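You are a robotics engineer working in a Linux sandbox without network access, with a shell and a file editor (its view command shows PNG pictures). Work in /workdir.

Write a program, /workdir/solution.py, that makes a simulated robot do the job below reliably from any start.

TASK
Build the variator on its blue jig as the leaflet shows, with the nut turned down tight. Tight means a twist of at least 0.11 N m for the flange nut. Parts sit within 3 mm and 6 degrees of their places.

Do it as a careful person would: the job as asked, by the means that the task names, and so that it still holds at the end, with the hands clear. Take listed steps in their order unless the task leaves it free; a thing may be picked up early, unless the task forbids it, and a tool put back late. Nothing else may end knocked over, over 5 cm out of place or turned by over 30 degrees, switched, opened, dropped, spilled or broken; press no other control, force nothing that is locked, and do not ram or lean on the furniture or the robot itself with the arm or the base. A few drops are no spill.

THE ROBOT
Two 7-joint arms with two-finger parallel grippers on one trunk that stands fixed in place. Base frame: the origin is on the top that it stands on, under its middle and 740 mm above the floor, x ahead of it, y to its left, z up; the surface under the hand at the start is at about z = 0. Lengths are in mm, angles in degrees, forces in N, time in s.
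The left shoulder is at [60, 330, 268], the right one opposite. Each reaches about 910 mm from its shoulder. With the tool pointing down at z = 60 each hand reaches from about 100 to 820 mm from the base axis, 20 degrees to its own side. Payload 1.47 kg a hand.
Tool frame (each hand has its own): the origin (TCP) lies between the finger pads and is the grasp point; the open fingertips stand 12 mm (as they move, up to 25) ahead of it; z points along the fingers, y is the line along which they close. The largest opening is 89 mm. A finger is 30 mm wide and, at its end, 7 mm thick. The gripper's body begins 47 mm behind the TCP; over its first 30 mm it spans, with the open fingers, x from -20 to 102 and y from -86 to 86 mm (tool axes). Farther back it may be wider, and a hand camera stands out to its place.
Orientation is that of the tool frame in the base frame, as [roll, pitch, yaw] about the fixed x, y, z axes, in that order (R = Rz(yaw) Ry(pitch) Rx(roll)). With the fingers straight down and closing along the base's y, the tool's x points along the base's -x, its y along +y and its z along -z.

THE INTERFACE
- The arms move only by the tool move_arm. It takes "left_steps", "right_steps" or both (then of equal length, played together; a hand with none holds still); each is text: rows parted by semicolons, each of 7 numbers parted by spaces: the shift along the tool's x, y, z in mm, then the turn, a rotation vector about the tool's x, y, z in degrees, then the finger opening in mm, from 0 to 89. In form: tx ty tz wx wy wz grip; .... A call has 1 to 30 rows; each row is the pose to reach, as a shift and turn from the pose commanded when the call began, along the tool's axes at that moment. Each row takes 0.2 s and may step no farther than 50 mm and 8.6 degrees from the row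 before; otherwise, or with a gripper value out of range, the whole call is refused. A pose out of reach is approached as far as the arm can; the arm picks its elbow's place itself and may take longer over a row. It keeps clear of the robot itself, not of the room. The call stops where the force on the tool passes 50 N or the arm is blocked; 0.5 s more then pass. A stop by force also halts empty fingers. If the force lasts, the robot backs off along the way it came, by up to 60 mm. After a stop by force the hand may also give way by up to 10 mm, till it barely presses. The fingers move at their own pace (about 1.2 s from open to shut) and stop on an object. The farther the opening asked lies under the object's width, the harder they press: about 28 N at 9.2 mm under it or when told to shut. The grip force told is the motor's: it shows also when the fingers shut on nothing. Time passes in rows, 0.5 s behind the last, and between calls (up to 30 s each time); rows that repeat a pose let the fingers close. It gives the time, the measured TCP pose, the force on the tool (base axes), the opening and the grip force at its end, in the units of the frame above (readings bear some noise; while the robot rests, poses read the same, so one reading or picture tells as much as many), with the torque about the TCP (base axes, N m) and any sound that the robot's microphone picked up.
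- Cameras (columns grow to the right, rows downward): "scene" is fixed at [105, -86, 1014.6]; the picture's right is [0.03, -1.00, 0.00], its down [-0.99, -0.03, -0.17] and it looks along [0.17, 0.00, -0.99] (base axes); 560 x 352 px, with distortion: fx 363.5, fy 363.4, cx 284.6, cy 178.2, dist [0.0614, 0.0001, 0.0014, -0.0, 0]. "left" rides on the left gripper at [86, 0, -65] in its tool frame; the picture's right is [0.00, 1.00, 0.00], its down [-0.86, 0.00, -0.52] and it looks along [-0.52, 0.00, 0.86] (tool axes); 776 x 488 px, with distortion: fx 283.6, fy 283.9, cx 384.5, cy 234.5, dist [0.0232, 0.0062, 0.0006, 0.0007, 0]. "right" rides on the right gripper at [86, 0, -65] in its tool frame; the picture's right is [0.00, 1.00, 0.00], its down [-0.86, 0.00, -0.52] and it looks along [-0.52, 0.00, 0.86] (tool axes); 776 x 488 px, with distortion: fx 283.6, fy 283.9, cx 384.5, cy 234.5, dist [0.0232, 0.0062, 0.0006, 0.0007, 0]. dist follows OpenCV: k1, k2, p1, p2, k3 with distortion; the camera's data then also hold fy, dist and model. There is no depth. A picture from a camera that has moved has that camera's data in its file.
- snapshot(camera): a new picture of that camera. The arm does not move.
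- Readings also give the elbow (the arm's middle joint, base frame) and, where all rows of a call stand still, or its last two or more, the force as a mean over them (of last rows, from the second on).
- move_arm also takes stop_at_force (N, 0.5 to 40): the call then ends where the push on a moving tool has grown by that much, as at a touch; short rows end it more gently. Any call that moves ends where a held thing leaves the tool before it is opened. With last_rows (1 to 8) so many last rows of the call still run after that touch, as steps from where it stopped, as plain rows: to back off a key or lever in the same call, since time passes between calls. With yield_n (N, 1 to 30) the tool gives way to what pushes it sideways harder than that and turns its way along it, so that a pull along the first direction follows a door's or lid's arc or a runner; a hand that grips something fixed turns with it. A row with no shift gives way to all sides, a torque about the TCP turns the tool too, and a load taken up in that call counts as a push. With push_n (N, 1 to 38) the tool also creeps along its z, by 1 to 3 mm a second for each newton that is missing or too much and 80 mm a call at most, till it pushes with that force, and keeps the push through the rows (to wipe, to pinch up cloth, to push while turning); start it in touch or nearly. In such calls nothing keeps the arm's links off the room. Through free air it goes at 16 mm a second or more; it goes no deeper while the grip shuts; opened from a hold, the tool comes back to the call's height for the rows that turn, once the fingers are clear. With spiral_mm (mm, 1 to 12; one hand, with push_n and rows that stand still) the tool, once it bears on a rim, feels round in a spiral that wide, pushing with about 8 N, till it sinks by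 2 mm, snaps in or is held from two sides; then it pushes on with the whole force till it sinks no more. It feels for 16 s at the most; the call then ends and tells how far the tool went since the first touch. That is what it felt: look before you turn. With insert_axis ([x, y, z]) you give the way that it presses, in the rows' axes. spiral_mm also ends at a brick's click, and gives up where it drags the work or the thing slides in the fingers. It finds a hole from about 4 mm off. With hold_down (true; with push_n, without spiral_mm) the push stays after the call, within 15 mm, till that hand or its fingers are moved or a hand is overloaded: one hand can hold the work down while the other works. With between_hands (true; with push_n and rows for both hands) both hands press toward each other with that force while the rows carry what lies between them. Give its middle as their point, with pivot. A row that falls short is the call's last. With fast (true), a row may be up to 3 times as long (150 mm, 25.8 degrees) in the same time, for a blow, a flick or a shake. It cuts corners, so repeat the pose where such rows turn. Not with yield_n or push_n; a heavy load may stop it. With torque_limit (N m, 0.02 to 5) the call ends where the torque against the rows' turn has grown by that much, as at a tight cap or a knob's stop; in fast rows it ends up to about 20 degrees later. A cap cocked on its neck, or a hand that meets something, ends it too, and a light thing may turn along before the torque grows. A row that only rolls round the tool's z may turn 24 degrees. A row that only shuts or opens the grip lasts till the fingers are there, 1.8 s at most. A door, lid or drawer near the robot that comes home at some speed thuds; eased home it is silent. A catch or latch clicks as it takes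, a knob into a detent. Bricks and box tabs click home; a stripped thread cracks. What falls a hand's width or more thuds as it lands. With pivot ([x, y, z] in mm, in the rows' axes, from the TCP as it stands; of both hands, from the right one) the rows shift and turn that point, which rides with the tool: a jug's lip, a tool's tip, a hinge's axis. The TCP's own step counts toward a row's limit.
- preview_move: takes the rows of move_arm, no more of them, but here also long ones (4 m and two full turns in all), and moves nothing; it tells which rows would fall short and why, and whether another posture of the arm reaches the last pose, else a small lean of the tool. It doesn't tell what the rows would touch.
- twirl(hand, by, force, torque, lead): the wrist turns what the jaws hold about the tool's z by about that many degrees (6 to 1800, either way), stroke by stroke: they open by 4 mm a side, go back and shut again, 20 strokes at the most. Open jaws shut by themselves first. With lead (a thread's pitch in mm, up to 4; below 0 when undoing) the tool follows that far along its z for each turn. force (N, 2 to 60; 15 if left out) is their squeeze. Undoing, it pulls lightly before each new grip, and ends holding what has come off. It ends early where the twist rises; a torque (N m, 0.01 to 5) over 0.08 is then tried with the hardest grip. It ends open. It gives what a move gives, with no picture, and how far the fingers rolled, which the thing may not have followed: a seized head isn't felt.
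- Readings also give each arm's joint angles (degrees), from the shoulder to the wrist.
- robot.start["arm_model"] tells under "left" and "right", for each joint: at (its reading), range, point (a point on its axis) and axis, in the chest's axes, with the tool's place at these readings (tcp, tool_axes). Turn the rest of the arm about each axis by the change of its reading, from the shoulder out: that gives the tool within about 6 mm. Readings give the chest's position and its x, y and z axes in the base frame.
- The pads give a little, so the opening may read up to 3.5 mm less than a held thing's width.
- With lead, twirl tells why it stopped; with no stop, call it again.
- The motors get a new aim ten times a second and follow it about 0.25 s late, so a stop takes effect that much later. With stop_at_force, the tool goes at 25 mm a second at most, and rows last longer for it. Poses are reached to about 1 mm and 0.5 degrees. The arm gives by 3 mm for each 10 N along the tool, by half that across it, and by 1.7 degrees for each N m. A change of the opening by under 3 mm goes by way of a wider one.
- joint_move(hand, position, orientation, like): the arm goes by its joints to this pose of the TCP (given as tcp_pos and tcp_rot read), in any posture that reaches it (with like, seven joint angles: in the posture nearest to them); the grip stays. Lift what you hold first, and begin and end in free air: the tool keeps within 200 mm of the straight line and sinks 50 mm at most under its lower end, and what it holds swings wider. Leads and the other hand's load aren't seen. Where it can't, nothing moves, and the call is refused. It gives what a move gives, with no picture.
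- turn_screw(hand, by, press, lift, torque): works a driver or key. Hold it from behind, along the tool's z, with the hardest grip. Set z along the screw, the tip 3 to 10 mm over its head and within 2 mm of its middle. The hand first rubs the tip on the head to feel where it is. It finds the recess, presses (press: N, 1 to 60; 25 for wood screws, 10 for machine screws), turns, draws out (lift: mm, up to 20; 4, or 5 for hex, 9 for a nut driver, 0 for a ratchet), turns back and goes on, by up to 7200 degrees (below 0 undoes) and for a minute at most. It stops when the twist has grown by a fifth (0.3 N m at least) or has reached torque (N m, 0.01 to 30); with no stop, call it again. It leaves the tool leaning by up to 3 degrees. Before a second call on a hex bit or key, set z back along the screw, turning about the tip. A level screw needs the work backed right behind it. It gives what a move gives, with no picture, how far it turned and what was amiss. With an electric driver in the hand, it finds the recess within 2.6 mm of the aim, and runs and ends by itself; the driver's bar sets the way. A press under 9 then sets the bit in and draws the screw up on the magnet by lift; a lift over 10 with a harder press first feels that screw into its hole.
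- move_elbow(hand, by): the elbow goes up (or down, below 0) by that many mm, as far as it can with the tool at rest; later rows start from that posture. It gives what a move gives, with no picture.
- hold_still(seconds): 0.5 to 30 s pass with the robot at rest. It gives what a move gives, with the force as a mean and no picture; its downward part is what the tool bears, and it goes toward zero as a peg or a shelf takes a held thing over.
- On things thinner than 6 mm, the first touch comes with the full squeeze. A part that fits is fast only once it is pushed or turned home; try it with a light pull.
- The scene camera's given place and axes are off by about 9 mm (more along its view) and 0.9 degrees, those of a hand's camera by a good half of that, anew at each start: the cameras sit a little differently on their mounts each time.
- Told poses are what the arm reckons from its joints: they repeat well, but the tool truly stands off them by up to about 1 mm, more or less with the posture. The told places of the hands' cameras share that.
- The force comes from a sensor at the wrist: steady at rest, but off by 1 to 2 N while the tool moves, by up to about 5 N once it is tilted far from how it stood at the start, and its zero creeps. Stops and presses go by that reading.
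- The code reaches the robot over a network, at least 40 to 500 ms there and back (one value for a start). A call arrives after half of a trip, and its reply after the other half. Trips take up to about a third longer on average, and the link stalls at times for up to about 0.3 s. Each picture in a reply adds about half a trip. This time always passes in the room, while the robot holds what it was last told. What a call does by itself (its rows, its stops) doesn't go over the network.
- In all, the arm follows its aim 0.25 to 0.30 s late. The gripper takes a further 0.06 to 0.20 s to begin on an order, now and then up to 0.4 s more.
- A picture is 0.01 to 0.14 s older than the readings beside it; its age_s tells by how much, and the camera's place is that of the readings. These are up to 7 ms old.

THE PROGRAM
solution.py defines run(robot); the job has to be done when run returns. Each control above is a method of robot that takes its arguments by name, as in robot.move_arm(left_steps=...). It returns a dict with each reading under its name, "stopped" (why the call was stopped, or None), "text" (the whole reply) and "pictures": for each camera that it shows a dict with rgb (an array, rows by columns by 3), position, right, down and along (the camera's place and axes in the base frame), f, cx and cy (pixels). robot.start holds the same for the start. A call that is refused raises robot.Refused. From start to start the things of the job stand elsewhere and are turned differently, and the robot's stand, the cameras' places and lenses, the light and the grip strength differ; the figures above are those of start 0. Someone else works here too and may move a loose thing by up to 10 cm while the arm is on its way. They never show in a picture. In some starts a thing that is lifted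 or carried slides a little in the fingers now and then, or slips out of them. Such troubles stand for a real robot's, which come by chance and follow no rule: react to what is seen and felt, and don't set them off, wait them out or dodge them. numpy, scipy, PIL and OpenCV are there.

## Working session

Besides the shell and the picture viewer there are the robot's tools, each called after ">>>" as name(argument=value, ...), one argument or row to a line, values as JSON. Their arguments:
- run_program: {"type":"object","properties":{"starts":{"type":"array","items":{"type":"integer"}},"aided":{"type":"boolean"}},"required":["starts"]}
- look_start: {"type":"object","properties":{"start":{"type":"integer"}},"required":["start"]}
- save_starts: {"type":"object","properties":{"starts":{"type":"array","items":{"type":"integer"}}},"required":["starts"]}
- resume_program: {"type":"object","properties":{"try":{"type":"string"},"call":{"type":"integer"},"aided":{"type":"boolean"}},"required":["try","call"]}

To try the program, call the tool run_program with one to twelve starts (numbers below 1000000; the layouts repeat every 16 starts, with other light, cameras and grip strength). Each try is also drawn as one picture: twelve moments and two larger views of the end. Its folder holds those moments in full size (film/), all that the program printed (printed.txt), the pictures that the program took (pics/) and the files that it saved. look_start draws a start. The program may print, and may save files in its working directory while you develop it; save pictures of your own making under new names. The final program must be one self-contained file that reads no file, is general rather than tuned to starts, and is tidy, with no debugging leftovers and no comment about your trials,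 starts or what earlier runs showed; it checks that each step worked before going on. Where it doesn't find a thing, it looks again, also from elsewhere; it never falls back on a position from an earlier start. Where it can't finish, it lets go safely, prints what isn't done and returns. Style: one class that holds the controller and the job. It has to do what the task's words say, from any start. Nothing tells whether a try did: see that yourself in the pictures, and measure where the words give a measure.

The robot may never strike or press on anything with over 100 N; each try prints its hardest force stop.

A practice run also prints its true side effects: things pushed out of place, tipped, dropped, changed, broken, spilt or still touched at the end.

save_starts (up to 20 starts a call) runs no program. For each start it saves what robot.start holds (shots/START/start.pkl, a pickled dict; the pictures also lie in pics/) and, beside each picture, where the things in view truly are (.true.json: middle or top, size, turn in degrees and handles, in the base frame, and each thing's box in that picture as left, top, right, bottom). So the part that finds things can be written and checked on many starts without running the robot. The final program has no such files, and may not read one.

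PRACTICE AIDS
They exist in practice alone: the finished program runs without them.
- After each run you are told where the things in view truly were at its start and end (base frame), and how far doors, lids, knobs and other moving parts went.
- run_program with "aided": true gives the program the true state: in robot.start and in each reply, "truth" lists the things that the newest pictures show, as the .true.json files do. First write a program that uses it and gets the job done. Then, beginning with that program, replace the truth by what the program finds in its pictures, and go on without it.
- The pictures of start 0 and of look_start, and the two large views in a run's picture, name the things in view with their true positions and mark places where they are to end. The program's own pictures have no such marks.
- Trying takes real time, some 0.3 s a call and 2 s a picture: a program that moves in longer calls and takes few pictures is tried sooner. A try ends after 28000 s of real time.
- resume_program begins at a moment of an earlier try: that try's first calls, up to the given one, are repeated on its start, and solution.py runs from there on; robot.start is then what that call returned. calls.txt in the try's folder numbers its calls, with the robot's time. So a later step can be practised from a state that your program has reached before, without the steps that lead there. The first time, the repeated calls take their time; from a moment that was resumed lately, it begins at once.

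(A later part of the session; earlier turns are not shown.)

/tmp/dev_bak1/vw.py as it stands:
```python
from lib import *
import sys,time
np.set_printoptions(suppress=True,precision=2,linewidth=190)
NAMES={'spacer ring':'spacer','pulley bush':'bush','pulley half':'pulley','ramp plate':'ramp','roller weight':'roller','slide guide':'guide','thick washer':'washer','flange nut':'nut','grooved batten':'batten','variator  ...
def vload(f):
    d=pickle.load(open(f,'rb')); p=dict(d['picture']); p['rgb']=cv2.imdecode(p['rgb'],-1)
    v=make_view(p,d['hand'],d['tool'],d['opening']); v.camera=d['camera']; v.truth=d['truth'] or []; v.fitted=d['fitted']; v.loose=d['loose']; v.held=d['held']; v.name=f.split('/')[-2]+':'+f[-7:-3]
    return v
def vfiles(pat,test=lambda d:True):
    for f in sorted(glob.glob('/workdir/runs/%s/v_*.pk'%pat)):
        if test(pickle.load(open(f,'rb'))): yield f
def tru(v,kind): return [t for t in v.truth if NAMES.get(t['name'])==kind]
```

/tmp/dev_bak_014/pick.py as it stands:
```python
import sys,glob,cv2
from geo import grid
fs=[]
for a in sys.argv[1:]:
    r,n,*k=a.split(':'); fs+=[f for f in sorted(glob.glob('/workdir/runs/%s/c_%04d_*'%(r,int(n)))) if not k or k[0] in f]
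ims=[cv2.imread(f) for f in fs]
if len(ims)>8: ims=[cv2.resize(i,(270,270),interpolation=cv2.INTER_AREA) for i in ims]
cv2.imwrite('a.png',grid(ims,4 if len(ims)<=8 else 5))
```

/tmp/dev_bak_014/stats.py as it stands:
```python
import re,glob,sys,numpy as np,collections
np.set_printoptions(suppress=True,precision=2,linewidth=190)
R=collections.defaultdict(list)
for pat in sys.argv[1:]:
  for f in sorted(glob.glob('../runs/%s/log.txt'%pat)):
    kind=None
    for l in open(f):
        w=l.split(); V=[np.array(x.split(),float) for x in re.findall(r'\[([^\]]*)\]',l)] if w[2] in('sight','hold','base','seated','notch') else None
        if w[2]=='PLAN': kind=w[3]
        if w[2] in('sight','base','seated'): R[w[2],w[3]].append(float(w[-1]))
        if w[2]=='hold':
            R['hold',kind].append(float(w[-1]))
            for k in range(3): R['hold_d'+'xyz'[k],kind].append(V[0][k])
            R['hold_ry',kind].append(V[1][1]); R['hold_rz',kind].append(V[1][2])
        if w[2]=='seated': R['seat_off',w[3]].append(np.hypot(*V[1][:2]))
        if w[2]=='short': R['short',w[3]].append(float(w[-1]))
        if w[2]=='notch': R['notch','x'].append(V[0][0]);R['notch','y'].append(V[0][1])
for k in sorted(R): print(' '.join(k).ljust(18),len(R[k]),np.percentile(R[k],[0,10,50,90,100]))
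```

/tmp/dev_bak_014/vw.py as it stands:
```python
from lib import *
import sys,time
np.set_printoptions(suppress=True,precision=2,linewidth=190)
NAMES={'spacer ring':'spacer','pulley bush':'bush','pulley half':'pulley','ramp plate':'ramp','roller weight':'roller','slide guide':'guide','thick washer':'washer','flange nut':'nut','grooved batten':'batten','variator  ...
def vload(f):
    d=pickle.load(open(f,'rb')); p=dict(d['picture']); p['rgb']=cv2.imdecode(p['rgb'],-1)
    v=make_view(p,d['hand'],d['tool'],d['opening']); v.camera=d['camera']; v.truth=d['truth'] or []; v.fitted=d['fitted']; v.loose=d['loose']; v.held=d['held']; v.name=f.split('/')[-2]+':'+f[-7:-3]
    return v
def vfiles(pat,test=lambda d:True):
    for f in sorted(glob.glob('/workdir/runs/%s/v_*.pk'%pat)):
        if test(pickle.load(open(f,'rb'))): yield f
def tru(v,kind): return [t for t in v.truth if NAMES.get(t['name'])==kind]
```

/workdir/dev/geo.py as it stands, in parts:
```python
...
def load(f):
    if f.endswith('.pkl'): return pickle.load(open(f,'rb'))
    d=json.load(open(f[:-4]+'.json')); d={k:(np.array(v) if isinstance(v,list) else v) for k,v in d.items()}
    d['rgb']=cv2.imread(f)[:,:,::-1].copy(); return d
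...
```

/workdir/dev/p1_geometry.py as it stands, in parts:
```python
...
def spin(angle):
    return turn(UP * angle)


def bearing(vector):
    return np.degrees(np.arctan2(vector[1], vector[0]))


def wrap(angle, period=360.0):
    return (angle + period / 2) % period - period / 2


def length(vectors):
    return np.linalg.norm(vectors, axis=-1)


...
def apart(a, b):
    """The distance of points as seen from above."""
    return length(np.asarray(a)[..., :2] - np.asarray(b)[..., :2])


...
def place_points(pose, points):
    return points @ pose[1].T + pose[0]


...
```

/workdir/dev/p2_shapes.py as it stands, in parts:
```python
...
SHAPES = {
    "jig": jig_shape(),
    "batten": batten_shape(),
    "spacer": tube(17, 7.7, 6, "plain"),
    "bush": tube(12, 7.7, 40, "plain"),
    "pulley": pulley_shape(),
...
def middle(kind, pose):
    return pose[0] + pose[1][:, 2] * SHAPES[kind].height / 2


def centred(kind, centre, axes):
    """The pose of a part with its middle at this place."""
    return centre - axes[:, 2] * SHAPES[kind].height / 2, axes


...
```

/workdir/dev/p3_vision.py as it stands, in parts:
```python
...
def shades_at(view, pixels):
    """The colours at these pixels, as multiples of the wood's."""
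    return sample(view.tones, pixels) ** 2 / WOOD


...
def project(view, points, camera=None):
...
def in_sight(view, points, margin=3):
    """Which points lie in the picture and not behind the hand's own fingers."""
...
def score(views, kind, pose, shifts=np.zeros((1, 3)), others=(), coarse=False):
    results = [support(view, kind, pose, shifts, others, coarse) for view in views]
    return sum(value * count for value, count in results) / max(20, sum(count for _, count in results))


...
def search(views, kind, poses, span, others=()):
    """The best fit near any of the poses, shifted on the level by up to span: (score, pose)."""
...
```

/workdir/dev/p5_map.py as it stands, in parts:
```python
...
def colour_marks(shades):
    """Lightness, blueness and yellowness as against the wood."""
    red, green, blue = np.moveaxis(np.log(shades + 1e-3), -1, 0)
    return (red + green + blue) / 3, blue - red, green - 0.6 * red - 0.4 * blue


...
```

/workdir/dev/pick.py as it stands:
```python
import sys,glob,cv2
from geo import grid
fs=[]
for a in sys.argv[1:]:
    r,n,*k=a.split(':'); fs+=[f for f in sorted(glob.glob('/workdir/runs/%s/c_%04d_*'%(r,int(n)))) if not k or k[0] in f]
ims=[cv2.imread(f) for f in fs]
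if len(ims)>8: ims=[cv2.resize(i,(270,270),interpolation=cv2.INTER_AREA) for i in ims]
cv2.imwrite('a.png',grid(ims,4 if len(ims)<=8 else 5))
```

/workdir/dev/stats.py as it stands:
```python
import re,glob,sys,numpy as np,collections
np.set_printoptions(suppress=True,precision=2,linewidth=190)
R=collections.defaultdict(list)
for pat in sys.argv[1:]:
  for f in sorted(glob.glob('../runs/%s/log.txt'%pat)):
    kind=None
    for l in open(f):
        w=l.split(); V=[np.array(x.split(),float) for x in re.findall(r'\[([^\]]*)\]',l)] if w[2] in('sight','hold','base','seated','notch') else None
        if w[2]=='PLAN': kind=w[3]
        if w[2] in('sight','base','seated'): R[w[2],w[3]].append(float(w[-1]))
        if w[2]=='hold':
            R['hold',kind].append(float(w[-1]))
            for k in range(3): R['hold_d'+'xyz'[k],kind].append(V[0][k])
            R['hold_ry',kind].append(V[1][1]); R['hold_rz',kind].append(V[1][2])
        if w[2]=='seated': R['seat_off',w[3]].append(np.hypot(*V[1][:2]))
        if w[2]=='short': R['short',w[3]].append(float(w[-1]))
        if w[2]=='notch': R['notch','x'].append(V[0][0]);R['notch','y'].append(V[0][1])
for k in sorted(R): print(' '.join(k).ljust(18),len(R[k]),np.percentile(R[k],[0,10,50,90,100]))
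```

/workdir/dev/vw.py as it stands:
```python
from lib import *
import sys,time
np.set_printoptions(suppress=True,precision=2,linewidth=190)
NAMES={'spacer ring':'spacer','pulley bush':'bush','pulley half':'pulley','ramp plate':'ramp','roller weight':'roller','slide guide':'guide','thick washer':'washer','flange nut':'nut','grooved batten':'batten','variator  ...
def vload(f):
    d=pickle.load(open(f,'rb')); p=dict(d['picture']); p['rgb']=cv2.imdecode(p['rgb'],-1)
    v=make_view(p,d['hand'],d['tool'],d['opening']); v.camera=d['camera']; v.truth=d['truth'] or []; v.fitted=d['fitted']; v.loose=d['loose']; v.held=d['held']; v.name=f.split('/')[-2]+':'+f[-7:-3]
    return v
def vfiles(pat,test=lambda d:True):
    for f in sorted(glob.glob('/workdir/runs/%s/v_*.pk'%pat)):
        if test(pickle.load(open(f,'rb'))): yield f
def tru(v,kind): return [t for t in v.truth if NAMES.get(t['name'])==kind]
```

```bash
cd /workdir/runs; for d in 013_* 014_*; do echo == $d; grep -E "^[0-9]+ [0-9]+s (LOST|SEEK|MISSED|BLOCKED|JAM|NOT|OUT|SPIRAL)" $d/log.txt | cut -c1-130 | head -24; done; cd ../dev; python - <<'E'
from vw import *
v=vload('/workdir/runs/014_start9/v_0319.pk')
for p in v.loose:
    if p.kind=='guide':
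        _,pose=search([v],'guide',[p.pose],7)
        inner = 0.7 * place_points(pose, SHAPES['guide'].edges[:, :3]) + 0.3 * middle('guide', pose)
        print(_,pose[0],colour_marks(np.median(shades_at(v, project(v, inner)[None])[0], 0)))
E
```

```text
== 013_start0
== 013_start10
47 134s SPIRAL spacer -1.90 stopped in row 1 (left hand): it sank and bears again, or is held from two sides; the commanded pose i
79 185s SEEK pulley 1 [281.98 192.33 16.50] [0.00 0.00 1.00] 0.78
== 013_start2
59 133s MISSED 21.60
66 143s SEEK spacer 1 [74.06 173.44 3.00] [0.00 0.00 1.00] 0.78
323 560s SEEK guide 1
327 567s SEEK guide 2 [345.10 -98.64 14.00] [-0.13 -0.99 0.00] 0.61
== 013_start8
195 324s BLOCKED [0.85 -0.42 2.52]
== 014_start1
73 182s LOST spacer [225.00 74.70 120.90] 22.00
80 191s SEEK spacer 2
104 242s SEEK spacer 8 [289.08 -232.06 3.00] [0.00 0.00 1.00] 0.68
109 251s SEEK roller 1 [383.19 -313.22 9.00] [0.84 0.55 0.00] 1.10
138 297s LOST bush [383.10 -45.20 131.90] 11.60
145 306s SEEK bush 2 [382.86 -44.09 20.00] [0.00 0.00 1.00] 0.84
172 351s SEEK pulley 1 [429.95 -48.95 16.50] [0.00 0.00 1.00] 0.84
493 918s OUT OF REACH nut
519 976s SEEK nut 8
543 1029s SEEK nut 8 [121.86 -391.03 6.50] [0.00 0.00 1.00] 0.65
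569 1099s OUT OF REACH nut
594 1153s SEEK nut 8 [270.93 -105.45 17.50] [0.53 -0.82 -0.21] 0.73
594 1153s OUT OF REACH nut
== 014_start11
67 152s SEEK bush 1
71 160s SEEK bush 2 [154.21 91.29 20.00] [0.00 0.00 1.00] 0.62
106 243s SPIRAL pulley -0.24
328 673s LOST washer [491.00 -17.30 114.50] 15.50
335 684s SEEK washer 2 [490.77 -17.95 2.25] [0.00 0.00 1.00] 0.94
364 740s LOST nut [273.10 -139.40 124.60] 6.30
371 750s SEEK nut 2 [271.20 -139.19 6.50] [0.00 0.00 1.00] 0.79
== 014_start12
== 014_start13
55 167s SPIRAL spacer -3.67
192 402s MISSED 1.30
218 443s SEEK roller 1 [441.68 -256.54 9.00] [0.53 -0.85 0.00] 1.18
345 662s BLOCKED [4.71 -0.87 93.05]
359 691s BLOCKED [4.04 -0.66 92.79]
== 014_start14
== 014_start15
== 014_start3
51 137s LOST roller [214.50 95.00 132.70] 1.70
59 148s SEEK roller 2 [166.33 189.57 9.00] [0.91 0.42 0.00] 1.22
75 186s SPIRAL spacer -2.58
109 244s LOST pulley [137.20 -32.50 136.20] 22.00
116 254s SEEK pulley 2 [137.28 -31.24 16.50] [0.00 0.00 1.00] 0.77
320 612s LOST guide [288.20 -25.70 132.20] 0.00
328 624s SEEK guide 2 [428.49 -152.02 9.00] [0.00 0.00 1.00] 0.87
== 014_start4
50 169s MISSED 1.50
63 190s SEEK roller 1 [305.27 -6.46 17.00] [1.00 -0.09 0.00] 1.14
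96 254s SPIRAL spacer -1.28
== 014_start5
== 014_start6
== 014_start7
== 014_start9
85 205s SEEK bush 1 [477.12 47.98 20.00] [0.00 0.00 1.00] 0.89
320 644s SEEK guide 1
0.7627423783463979 [ 159.02 -350.56    0.  ] (np.float32(-1.7864419), np.float32(-0.26039886), np.float32(0.024986446))
```

```bash
cd /workdir/runs; grep -E "^(6[3-9]|7[0-4]) " 014_start1/log.txt | cut -c1-210; echo; grep -E "^(4[1-9]|5[01]) " 014_start3/log.txt | cut -c1-210; echo; grep -E "^(31[2-9]|32[01]) " 014_start3/log.txt | cut -c1-210; echo;  grep -E "^(4[2-9]|5[0-9]|6[0-3]) " 014_start4/log.txt | cut -c1-160; echo; grep -E "^(18[4-9]|19[0-9]|20[0-9]|21[0-8]) " 014_start13/log.txt | grep -v " jm " | cut -c1-160
```

```text
63 164s jm left [20 74 90 91 -74 90 -9] [20 70 87 91 -70 86 -10] None
64 164s sight spacer [196.49 -294.69 3.00] 0.00 0.60
65 166s mv left [200.99 -286.90 120.50] [0.41 0.20 -0.30] [-0.60 0.20 0.30] 42.80 None
66 169s mv left [200.99 -286.90 59.50] [0.11 -0.10 -0.60] [-0.60 0.00 0.40] 42.80 None
67 169s sight spacer [196.47 -294.65 2.53] 0.00 0.65
68 171s mv left [200.97 -286.85 59.50] [0.03 -0.25 -0.20] [-0.50 0.40 0.20] 42.80 None
69 173s mv left [200.97 -286.85 25.37] [-0.37 0.25 -0.07] [-0.40 0.10 0.30] 42.80 None
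70 175s mv left [200.97 -286.85 25.37] [-0.27 0.35 0.23] [-0.30 0.10 0.70] 34.00 None
71 177s mv left [200.97 -286.85 121.10] [-0.47 0.35 0.20] [-0.50 0.20 -0.50] 34.00 None
72 179s JM left [19 32 52 93 -45 77 45] [17 33 55 94 -46 77 45] stopped (left hand): the held thing left the tool; the commanded pose is now the measured one
73 182s jm left [38 -24 20 158 12 45 48] [38 -24 20 158 12 45 48] None
73 182s LOST spacer [225.00 74.70 120.90] 22.00
74 184s mv left [225.41 74.50 121.10] [-0.21 -0.00 0.20] [-0.60 0.10 0.10] 42.00 None

41 120s mv left [299.50 -45.50 135.00] [0.10 -0.40 -0.50] [-0.10 0.30 0.30] 22.90 None
42 122s jm left [63 -1 0 138 -14 40 77] [57 -1 7 138 -15 39 77] None
43 122s sight roller [329.72 -38.64 17.00] 2.19 0.87
44 125s mv left [334.92 -38.44 122.72] [-0.22 0.24 -0.22] [-0.30 0.20 0.40] 22.90 None
45 127s mv left [334.92 -38.44 81.71] [-0.62 0.24 0.09] [-0.20 0.10 0.40] 22.90 None
46 127s sight roller [329.88 -38.60 17.90] 2.47 0.84
47 129s mv left [335.07 -38.38 81.71] [-0.77 0.08 0.09] [-0.20 0.20 0.30] 22.90 None
48 132s mv left [335.07 -38.38 47.73] [0.43 0.28 0.47] [-0.10 -0.20 0.10] 22.90 None
49 133s mv left [335.07 -38.38 47.73] [0.33 0.28 0.57] [-0.20 -0.20 0.10] 13.90 None
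50 135s mv left [335.07 -38.38 134.37] [0.03 0.28 -0.57] [-0.40 0.10 0.20] 13.90 None
51 137s jm left [57 -30 0 162 0 49 57] [56 -31 1 162 0 48 56] None
51 137s LOST roller [214.50 95.00 132.70] 1.70

312 597s sight guide [467.04 -218.29 9.00] -120.52 0.59
313 599s mv right [467.04 -218.29 120.50] [-0.64 -0.41 -0.50] [0.40 -0.60 0.20] 21.20 None
314 602s mv right [467.04 -218.29 71.20] [0.16 -0.11 -0.10] [0.20 -0.30 0.50] 21.20 None
315 602s sight guide [467.60 -218.74 8.98] -116.55 0.63
316 604s mv right [467.60 -218.74 71.20] [-0.30 0.34 0.20] [0.20 -0.50 0.30] 21.20 None
317 606s mv right [467.60 -218.74 36.92] [0.20 -0.46 -0.32] [0.30 -0.50 0.40] 21.20 None
318 607s mv right [467.60 -218.74 36.92] [-0.60 0.34 -0.12] [0.10 -0.30 0.30] 12.50 None
319 610s mv right [467.60 -218.74 131.83] [-0.10 -0.06 -0.03] [0.40 -0.50 0.40] 12.50 None
320 612s JM right [53 -9 0 144 -0 45 114] [51 -9 2 144 0 45 114] stopped (right hand): the held thing left the tool; the commanded pose is now the measured one
320 612s LOST guide [288.20 -25.70 132.20] 0.00
321 614s mv right [288.67 -26.05 131.83] [-0.27 0.15 0.27] [0.30 -0.50 0.30] 20.00 None

42 158s jm left [80 3 3 136 -45 56 131] [71 3 12 136 -46 56 131] None
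43 159s jm left [85 4 0 142 -67 63 142] [83 4 2 142 -68 63 142] None
44 159s sight roller [278.14 -19.65 17.00] 8.93 0.83
45 161s mv left [260.93 -22.36 121.91] [-0.53 0.06 -0.21] [-0.30 1.10 -0.80] 22.80 None
46 163s mv left [260.93 -22.36 80.91] [0.17 -0.04 -0.31] [-0.10 1.40 -0.60] 22.80 None
47 163s sight roller [277.95 -19.73 19.06] 8.57 0.83
48 165s mv left [260.72 -22.33 80.91] [0.38 -0.07 -0.11] [-0.20 0.90 -0.90] 22.80 None
49 168s mv left [260.72 -22.33 43.83] [0.38 0.03 -0.43] [-0.10 1.30 -0.90] 22.80 None
50 169s mv left [260.72 -22.33 43.83] [0.28 -0.17 -0.43] [-0.20 1.50 -1.00] 1.50 None
50 169s MISSED 1.50
51 170s mv left [260.72 -22.33 43.83] [0.28 -0.17 -0.53] [-0.10 1.60 -1.00] 21.70 None
52 172s mv left [260.72 -22.33 59.83] [0.48 -0.07 -0.13] [0.10 1.30 -0.70] 21.70 None
53 173s mv left [260.72 -22.33 121.91] [-0.32 0.73 -0.01] [-0.10 1.50 -0.70] 21.70 None
53 173s PLAN roller table_goals left 16.45 [260.82 -22.32 43.90] 8.57 15.00
54 175s mv left [260.72 -22.33 121.91] [-0.52 0.33 -0.41] [-0.30 1.30 -1.10] 28.30 None
55 177s jm left [80 3 4 142 -62 60 116] [80 3 4 142 -62 60 116] None
56 179s jm left [80 0 3 142 -57 56 89] [78 0 5 142 -57 56 89] None
57 180s jm left [79 -2 3 142 -52 52 63] [77 -2 4 142 -52 52 63] None
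58 182s jm left [78 -4 2 143 -47 48 36] [76 -4 4 143 -47 48 36] None
59 184s jm left [71 -3 1 142 -39 45 -8] [73 -3 -1 142 -39 45 -8] None
60 186s jm left [64 -2 1 141 -31 41 -52] [70 -2 -5 140 -31 42 -52] None
61 188s jm left [58 -2 0 140 -23 38 -96] [66 -2 -9 140 -23 38 -97] None
62 188s sight roller [284.58 -23.03 19.06] -8.65 0.14
63 190s mv left [320.15 -13.37 123.51] [-0.35 -0.13 -0.01] [-0.10 0.40 -0.20] 23.20 None
63 190s SEEK roller 1 [305.27 -6.46 17.00] [1.00 -0.09 0.00] 1.14
63 190s PLAN roller table_goals left 6.81 [305.52 -3.77 47.16] 84.84 -25.00

186 392s sight roller [410.50 -166.47 9.00] 43.33 0.83
187 393s mv left [412.46 -164.62 124.45] [0.04 -0.08 0.05] [-0.10 -0.50 0.40] 22.90 None
188 396s mv left [412.46 -164.62 75.44] [0.74 0.52 -0.34] [-0.20 -0.30 0.60] 22.40 None
189 396s sight roller [410.41 -166.31 9.16] 42.51 0.83
190 398s mv left [412.40 -164.49 75.44] [0.90 0.09 0.16] [0.00 -0.40 0.50] 22.90 None
191 400s mv left [412.40 -164.49 39.32] [0.40 -0.31 0.38] [-0.20 -0.60 0.60] 22.40 None
192 402s mv left [412.40 -164.49 39.32] [0.40 -0.01 -0.02] [-0.20 -0.50 0.60] 1.30 None
192 402s MISSED 1.30
193 404s mv left [412.40 -164.49 39.32] [0.40 -0.01 -0.12] [-0.30 -0.40 0.60] 22.40 None
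194 405s mv left [412.40 -164.49 55.32] [0.20 -0.51 0.18] [0.10 -0.30 0.30] 22.40 None
195 407s mv left [412.40 -164.49 124.45] [0.30 -0.21 -0.75] [0.10 -0.50 0.60] 22.40 None
195 407s PLAN roller seat_goals left 19.88 [127.66 38.88 37.44] 32.03 -40.00
196 410s mv left [412.40 -164.49 124.45] [0.30 -0.11 0.25] [0.20 -0.20 0.50] 22.40 None
198 412s sight roller [119.50 33.64 9.00] 33.17 0.80
199 414s mv left [128.22 39.34 124.18] [0.18 0.16 -0.08] [0.00 -0.40 0.40] 22.40 None
200 416s mv left [128.22 39.34 75.17] [0.18 -0.24 0.23] [0.00 -0.20 0.50] 22.40 None
201 416s sight roller [119.42 33.75 8.87] 33.51 0.82
202 418s mv left [128.10 39.50 75.17] [0.10 -0.00 0.13] [-0.10 -0.50 0.30] 22.40 None
203 420s mv left [128.10 39.50 37.30] [0.30 0.30 0.10] [0.00 -0.20 0.20] 22.40 None
204 422s mv left [128.10 39.50 37.30] [0.20 0.50 0.10] [-0.20 -0.30 0.50] 14.00 None
205 424s mv left [128.10 39.50 132.51] [-0.10 0.60 0.09] [-0.20 -0.30 0.20] 14.00 None
207 426s hold [0.31 0.53 0.53] [-0.00 -0.00 0.54] 0.61
207 426s base pulley [250.98 4.91 22.24] [-0.62 0.21 0.76] -177.48 0.74
208 428s mv left [230.78 -8.60 134.36] [-0.58 -0.00 0.04] [0.10 -0.30 0.20] 14.00 None
209 431s mv left [230.78 -8.60 72.71] [-0.68 0.30 -0.41] [-0.40 -0.30 0.20] 14.00 None
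209 431s short roller 0 0 -0.41
210 432s mv left [230.78 -8.60 72.71] [-0.58 0.30 -0.31] [-0.10 -0.40 0.30] 16.90 None
211 434s mv left [230.78 -8.60 88.71] [-0.58 0.50 0.09] [-0.10 -0.40 0.10] 17.20 None
212 435s mv left [230.78 -8.60 124.45] [-0.18 0.10 -0.25] [-0.30 -0.50 0.30] 17.20 None
213 436s mv left [230.78 -8.60 124.45] [0.22 0.20 0.05] [0.00 -0.40 0.40] 69.90 None
214 436s base pulley [251.11 4.59 21.91] [0.13 -0.32 -0.34] -177.22 0.80
214 436s seated roller [227.92 -9.35 36.91] [-0.49 0.68 0.00] -149.85 0.80
214 436s checkpoint 7
214 436s PLAN roller seat_goals left 23.55 [412.40 -164.49 39.32] 42.51 -25.00
215 440s mv left [230.78 -8.60 124.45] [0.22 0.10 -0.05] [-0.10 -0.50 0.40] 22.90 None
217 442s sight roller [412.42 -160.63 9.16] 58.09 0.12
218 443s mv left [412.40 -164.49 124.45] [0.20 -0.01 0.15] [-0.20 -0.20 0.20] 22.90 None
218 443s SEEK roller 1 [441.68 -256.54 9.00] [0.53 -0.85 0.00] 1.18
218 443s PLAN roller seat_goals right 24.58 [443.96 -255.10 39.16] 32.28 -25.00
```

```bash
cd /workdir/dev; python pick.py 014_start4:44 014_start4:47 014_start4:62 014_start3:43 014_start3:46 014_start13:186 014_start13:189; python - <<'E'
from vw import *
for n in (44,47,62):
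    v=vload('/workdir/runs/014_start4/v_%04d.pk'%n); print(n,[(t['centre'],t['yaw']) for t in tru(v,'roller') if abs(t['centre'][2]-17)<3], v.camera[0])
E
python stats.py '014*' | tail -40
```

```text
44 [([278.0, -19.0, 17.0], 9.0)] [255.88 -24.38 235.61]
47 [([278.0, -19.0, 17.0], 9.0)] [256.44 -24.8  195.01]
62 [([305.0, -6.0, 17.0], 81.0)] [215.51 -27.21 166.97]
hold_rz nut        4 [-0.3  -0.13  0.48  0.79  0.82]
hold_rz pulley     6 [-0.47 -0.36  0.07  0.41  0.48]
hold_rz ramp       6 [-1.01 -0.73 -0.15  0.23  0.36]
hold_rz roller     36 [-1.35 -0.6   0.    0.61  0.88]
hold_rz spacer     6 [ 0. -0.  0. -0.  0.]
hold_rz washer     5 [ 0.  0.  0. -0.  0.]
notch x            17 [-0.45 -0.27  0.2   0.78  0.96]
notch y            17 [-1.   -0.85 -0.36  0.76  1.86]
seat_off bush      6 [0.41 0.43 0.64 0.76 0.81]
seat_off guide     17 [0.48 0.7  1.19 2.24 2.44]
seat_off nut       4 [0.5  0.51 0.69 0.88 0.89]
seat_off pulley    6 [0.27 0.29 0.7  1.05 1.07]
seat_off ramp      6 [0.04 0.07 0.35 0.78 0.91]
seat_off roller    36 [0.11 0.2  0.92 1.37 2.24]
seat_off spacer    6 [0.28 0.31 0.47 0.62 0.66]
seat_off washer    5 [0.57 0.61 0.8  1.06 1.24]
seated bush        6 [0.87 0.87 0.89 0.89 0.89]
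seated guide       17 [0.44 0.5  0.57 0.62 0.65]
seated nut         4 [0.61 0.61 0.65 0.7  0.71]
seated pulley      6 [0.76 0.79 0.81 0.83 0.83]
seated ramp        6 [0.77 0.79 0.83 0.86 0.87]
seated roller      36 [0.66 0.69 0.75 0.8  0.83]
seated spacer      6 [0.52 0.56 0.63 0.66 0.67]
seated washer      5 [0.81 0.81 0.82 0.85 0.87]
short bush         6 [-0.9  -0.8  -0.37  0.03  0.08]
short guide        36 [-1.64 -1.16 -0.19  0.39  7.05]
short nut          4 [-1.06 -1.02 -0.78  0.44  0.9 ]
short pulley       6 [ 0.03  0.07  0.42 20.06 39.26]
short ramp         6 [-1.2  -0.9   0.01  0.45  0.67]
short roller       37 [-0.83 -0.46  0.03  0.45  4.67]
short spacer       6 [-0.59 -0.44 20.18 44.42 45.13]
short washer       5 [-1.36 -1.28 -1.07 -0.82 -0.8 ]
sight bush         20 [0.38 0.73 0.84 0.92 0.94]
sight guide        45 [0.36 0.52 0.64 0.75 0.78]
sight nut          10 [0.76 0.81 0.84 0.86 0.87]
sight pulley       16 [0.44 0.79 0.82 0.84 0.85]
sight ramp         12 [0.71 0.75 0.83 0.86 0.87]
sight roller       89 [0.12 0.76 0.8  0.83 0.87]
sight spacer       14 [0.55 0.58 0.65 0.77 0.78]
sight washer       12 [0.82 0.86 0.9  0.96 0.97]
```

View /workdir/dev/a.png

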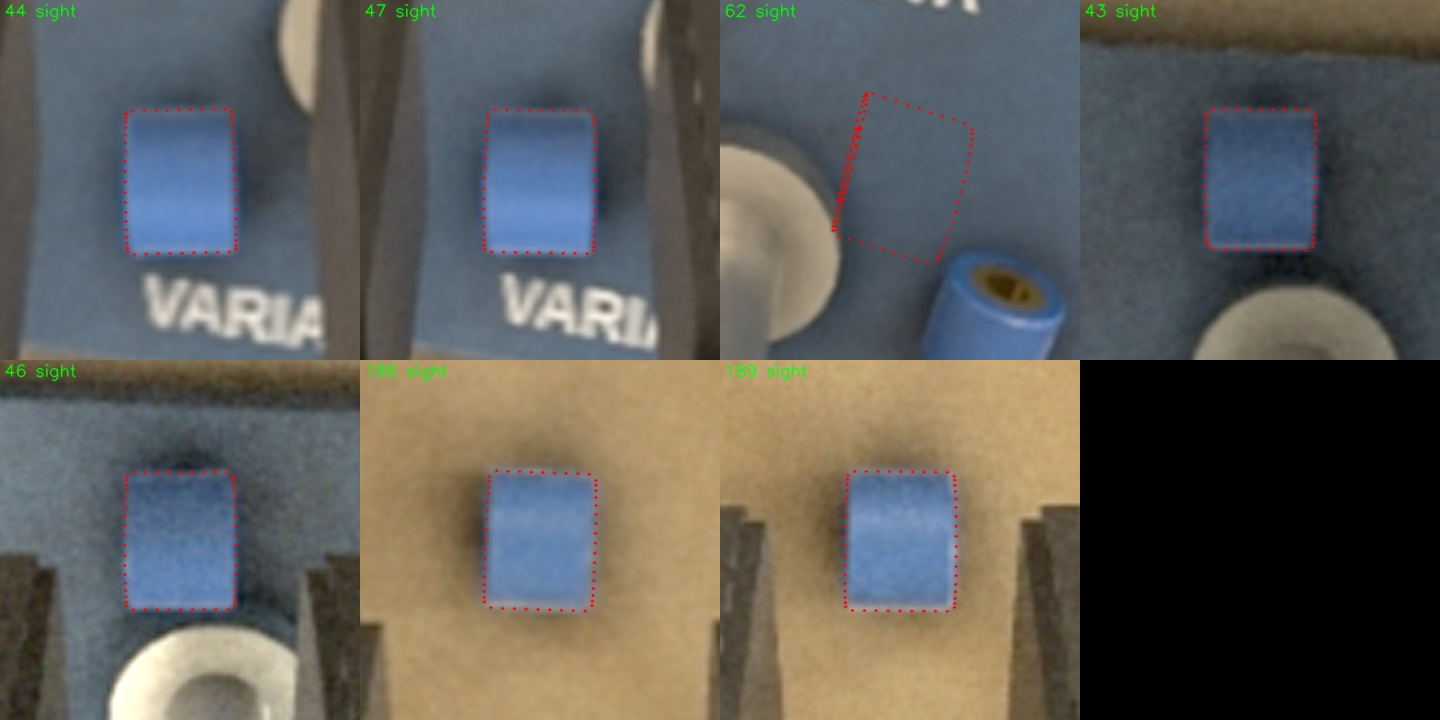

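```bash
cd /workdir/dev; cat > t19.py <<'E'
from vw import *
R={'guide':[],'batten':[],'jig':[]}; out=[]
for run in sorted(glob.glob('/workdir/runs/01[34]_*')):
    fs=sorted(glob.glob(run+'/v_*.pk')); done=False
    for k,f in enumerate(fs):
        d=pickle.load(open(f,'rb'))
        if len(d['fitted'])==10 and not done and d['truth']:
            P=[t for t in d['truth'] if t['name']=='pulley half']; ro=[t for t in d['truth'] if t['name']=='roller weight']
            if P and len(ro)==6:
                done=True; c=np.array(P[0]['centre']); print(run[-11:],P[0]['yaw'],[(round(apart(np.array(t['centre']),c),1),t['centre'][2],round(wrap(bearing(np.array(t['centre'])-c)-P[0]['yaw'],60)),round(wrap(t['yaw']-P[0]['yaw'],60))) for t in ro].__repr__().replace('np.float64',''))
        if k%4 or not d['fitted']: continue
        v=vload(f)
        def tone(c):
            pts=np.array(c)+np.random.uniform(-4,4,(1,40,3)); 
            if in_sight(v,np.array(c,float),20) and length(v.camera[0]-c)<330: return [colour_marks(np.median(shades_at(v,project(v,pts))[0],0))[:2]]
            return []
        for t in tru(v,'guide'):
            if t['centre'][2]<20:
                pose=centred('guide',np.array(t['centre'],float),spin(t['yaw']))
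                if in_sight(v,pose[0],20) and length(v.camera[0]-pose[0])<330 and score([v],'guide',search([v],'guide',[pose],2)[1])[0]>0.35:
                    pose=search([v],'guide',[pose],2)[1]
                    inner = 0.7 * place_points(pose, SHAPES['guide'].edges[:, :3]) + 0.3 * middle('guide', pose)
                    R['guide'].append(colour_marks(np.median(shades_at(v, project(v, inner)[None])[0], 0))[:2])
        for t in tru(v,'batten'): R['batten']+=tone(np.array(t['centre'])+[np.random.uniform(-100,100),0,0])
        R['jig']+=tone(v.fitted[0].pose[0]+[30,50,8])
for k,a in R.items():
    a=np.array(a); print(k,len(a)); print(np.percentile(a,[0,2,10,50,90,98,100],axis=0).T)
pickle.dump(R,open('tones.pk','wb'))
E
OMP_NUM_THREADS=1 python t19.py
```

```text
/013_start0 145.0 [((26.4), 37.0, 0, -1), ((26.0), 37.0, 3, 1), ((25.2), 37.0, -2, 1), ((26.6), 37.0, 1, -1), ((25.2), 37.0, 1, 0), ((25.5), 37.0, 1, 0)]
013_start10 148.0 [((27.0), 37.0, 2, -1), ((26.9), 37.0, 1, 1), ((27.0), 37.0, 0, 0), ((26.4), 37.0, 3, 0), ((26.4), 37.0, 1, 1), ((27.3), 37.0, 0, 0)]
/013_start2 -89.0 [((26.4), 37.0, 0, 0), ((26.0), 37.0, -1, -1), ((27.8), 37.0, -1, 0), ((25.6), 37.0, -2, -1), ((27.0), 37.0, -1, -1), ((26.9), 37.0, 0, -1)]
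/013_start8 21.0 [((25.6), 37.0, 0, 0), ((26.9), 37.0, 1, 0), ((26.3), 37.0, 0, -2), ((26.4), 37.0, 2, 0), ((25.6), 37.0, 0, 3), ((26.3), 37.0, 0, 0)]
/014_start1 150.0 [((27.3), 37.0, 2, 1), ((26.0), 37.0, 0, 1), ((25.6), 37.0, -1, 0), ((27.0), 37.0, -2, 0), ((25.6), 37.0, 1, 0), ((26.4), 37.0, -1, 0)]
014_start11 147.0 [((28.0), 37.0, 1, 0), ((25.9), 37.0, 1, 0), ((25.2), 37.0, -1, -2), ((27.5), 37.0, 0, -1), ((27.1), 37.0, -1, 0), ((26.4), 37.0, -2, 0)]
014_start13 -94.0 [((26.8), 37.0, 1, 2), ((26.4), 37.0, -1, -1), ((26.6), 37.0, 0, 1), ((27.0), 37.0, 2, 1), ((25.2), 37.0, 0, 0), ((27.1), 37.0, 0, -1)]
/014_start3 148.0 [((25.6), 37.0, 1, 0), ((25.0), 37.0, 0, 1), ((26.9), 37.0, 1, -1), ((26.0), 37.0, 2, 0), ((27.3), 37.0, 0, 0), ((26.8), 37.0, -1, 2)]
/014_start4 -85.0 [((25.8), 37.0, 1, 1), ((26.1), 37.0, -1, -3), ((26.2), 37.0, 2, 1), ((26.8), 37.0, -2, 1), ((26.6), 37.0, -1, -1), ((27.3), 37.0, 1, 0)]
/014_start9 153.0 [((26.1), 37.0, 1, 1), ((25.9), 37.0, -1, 0), ((25.9), 37.0, -1, 0), ((25.6), 37.0, -2, -1), ((26.0), 37.0, -1, -2), ((27.5), 37.0, 0, 0)]
guide 162
[[-6.91 -1.69 -1.56 -1.21 -0.79 -0.61 -0.51]
 [-0.2  -0.12 -0.03  0.11  0.28  0.32  0.36]]
batten 38
[[-0.81 -0.65 -0.54 -0.42 -0.23 -0.13 -0.1 ]
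 [-0.21 -0.21 -0.19 -0.12  0.02  0.09  0.17]]
jig 125
[[-1.05 -0.87 -0.66 -0.37 -0.14  0.    0.09]
 [-0.29 -0.26  0.07  0.68  0.76  0.79  1.34]]
```

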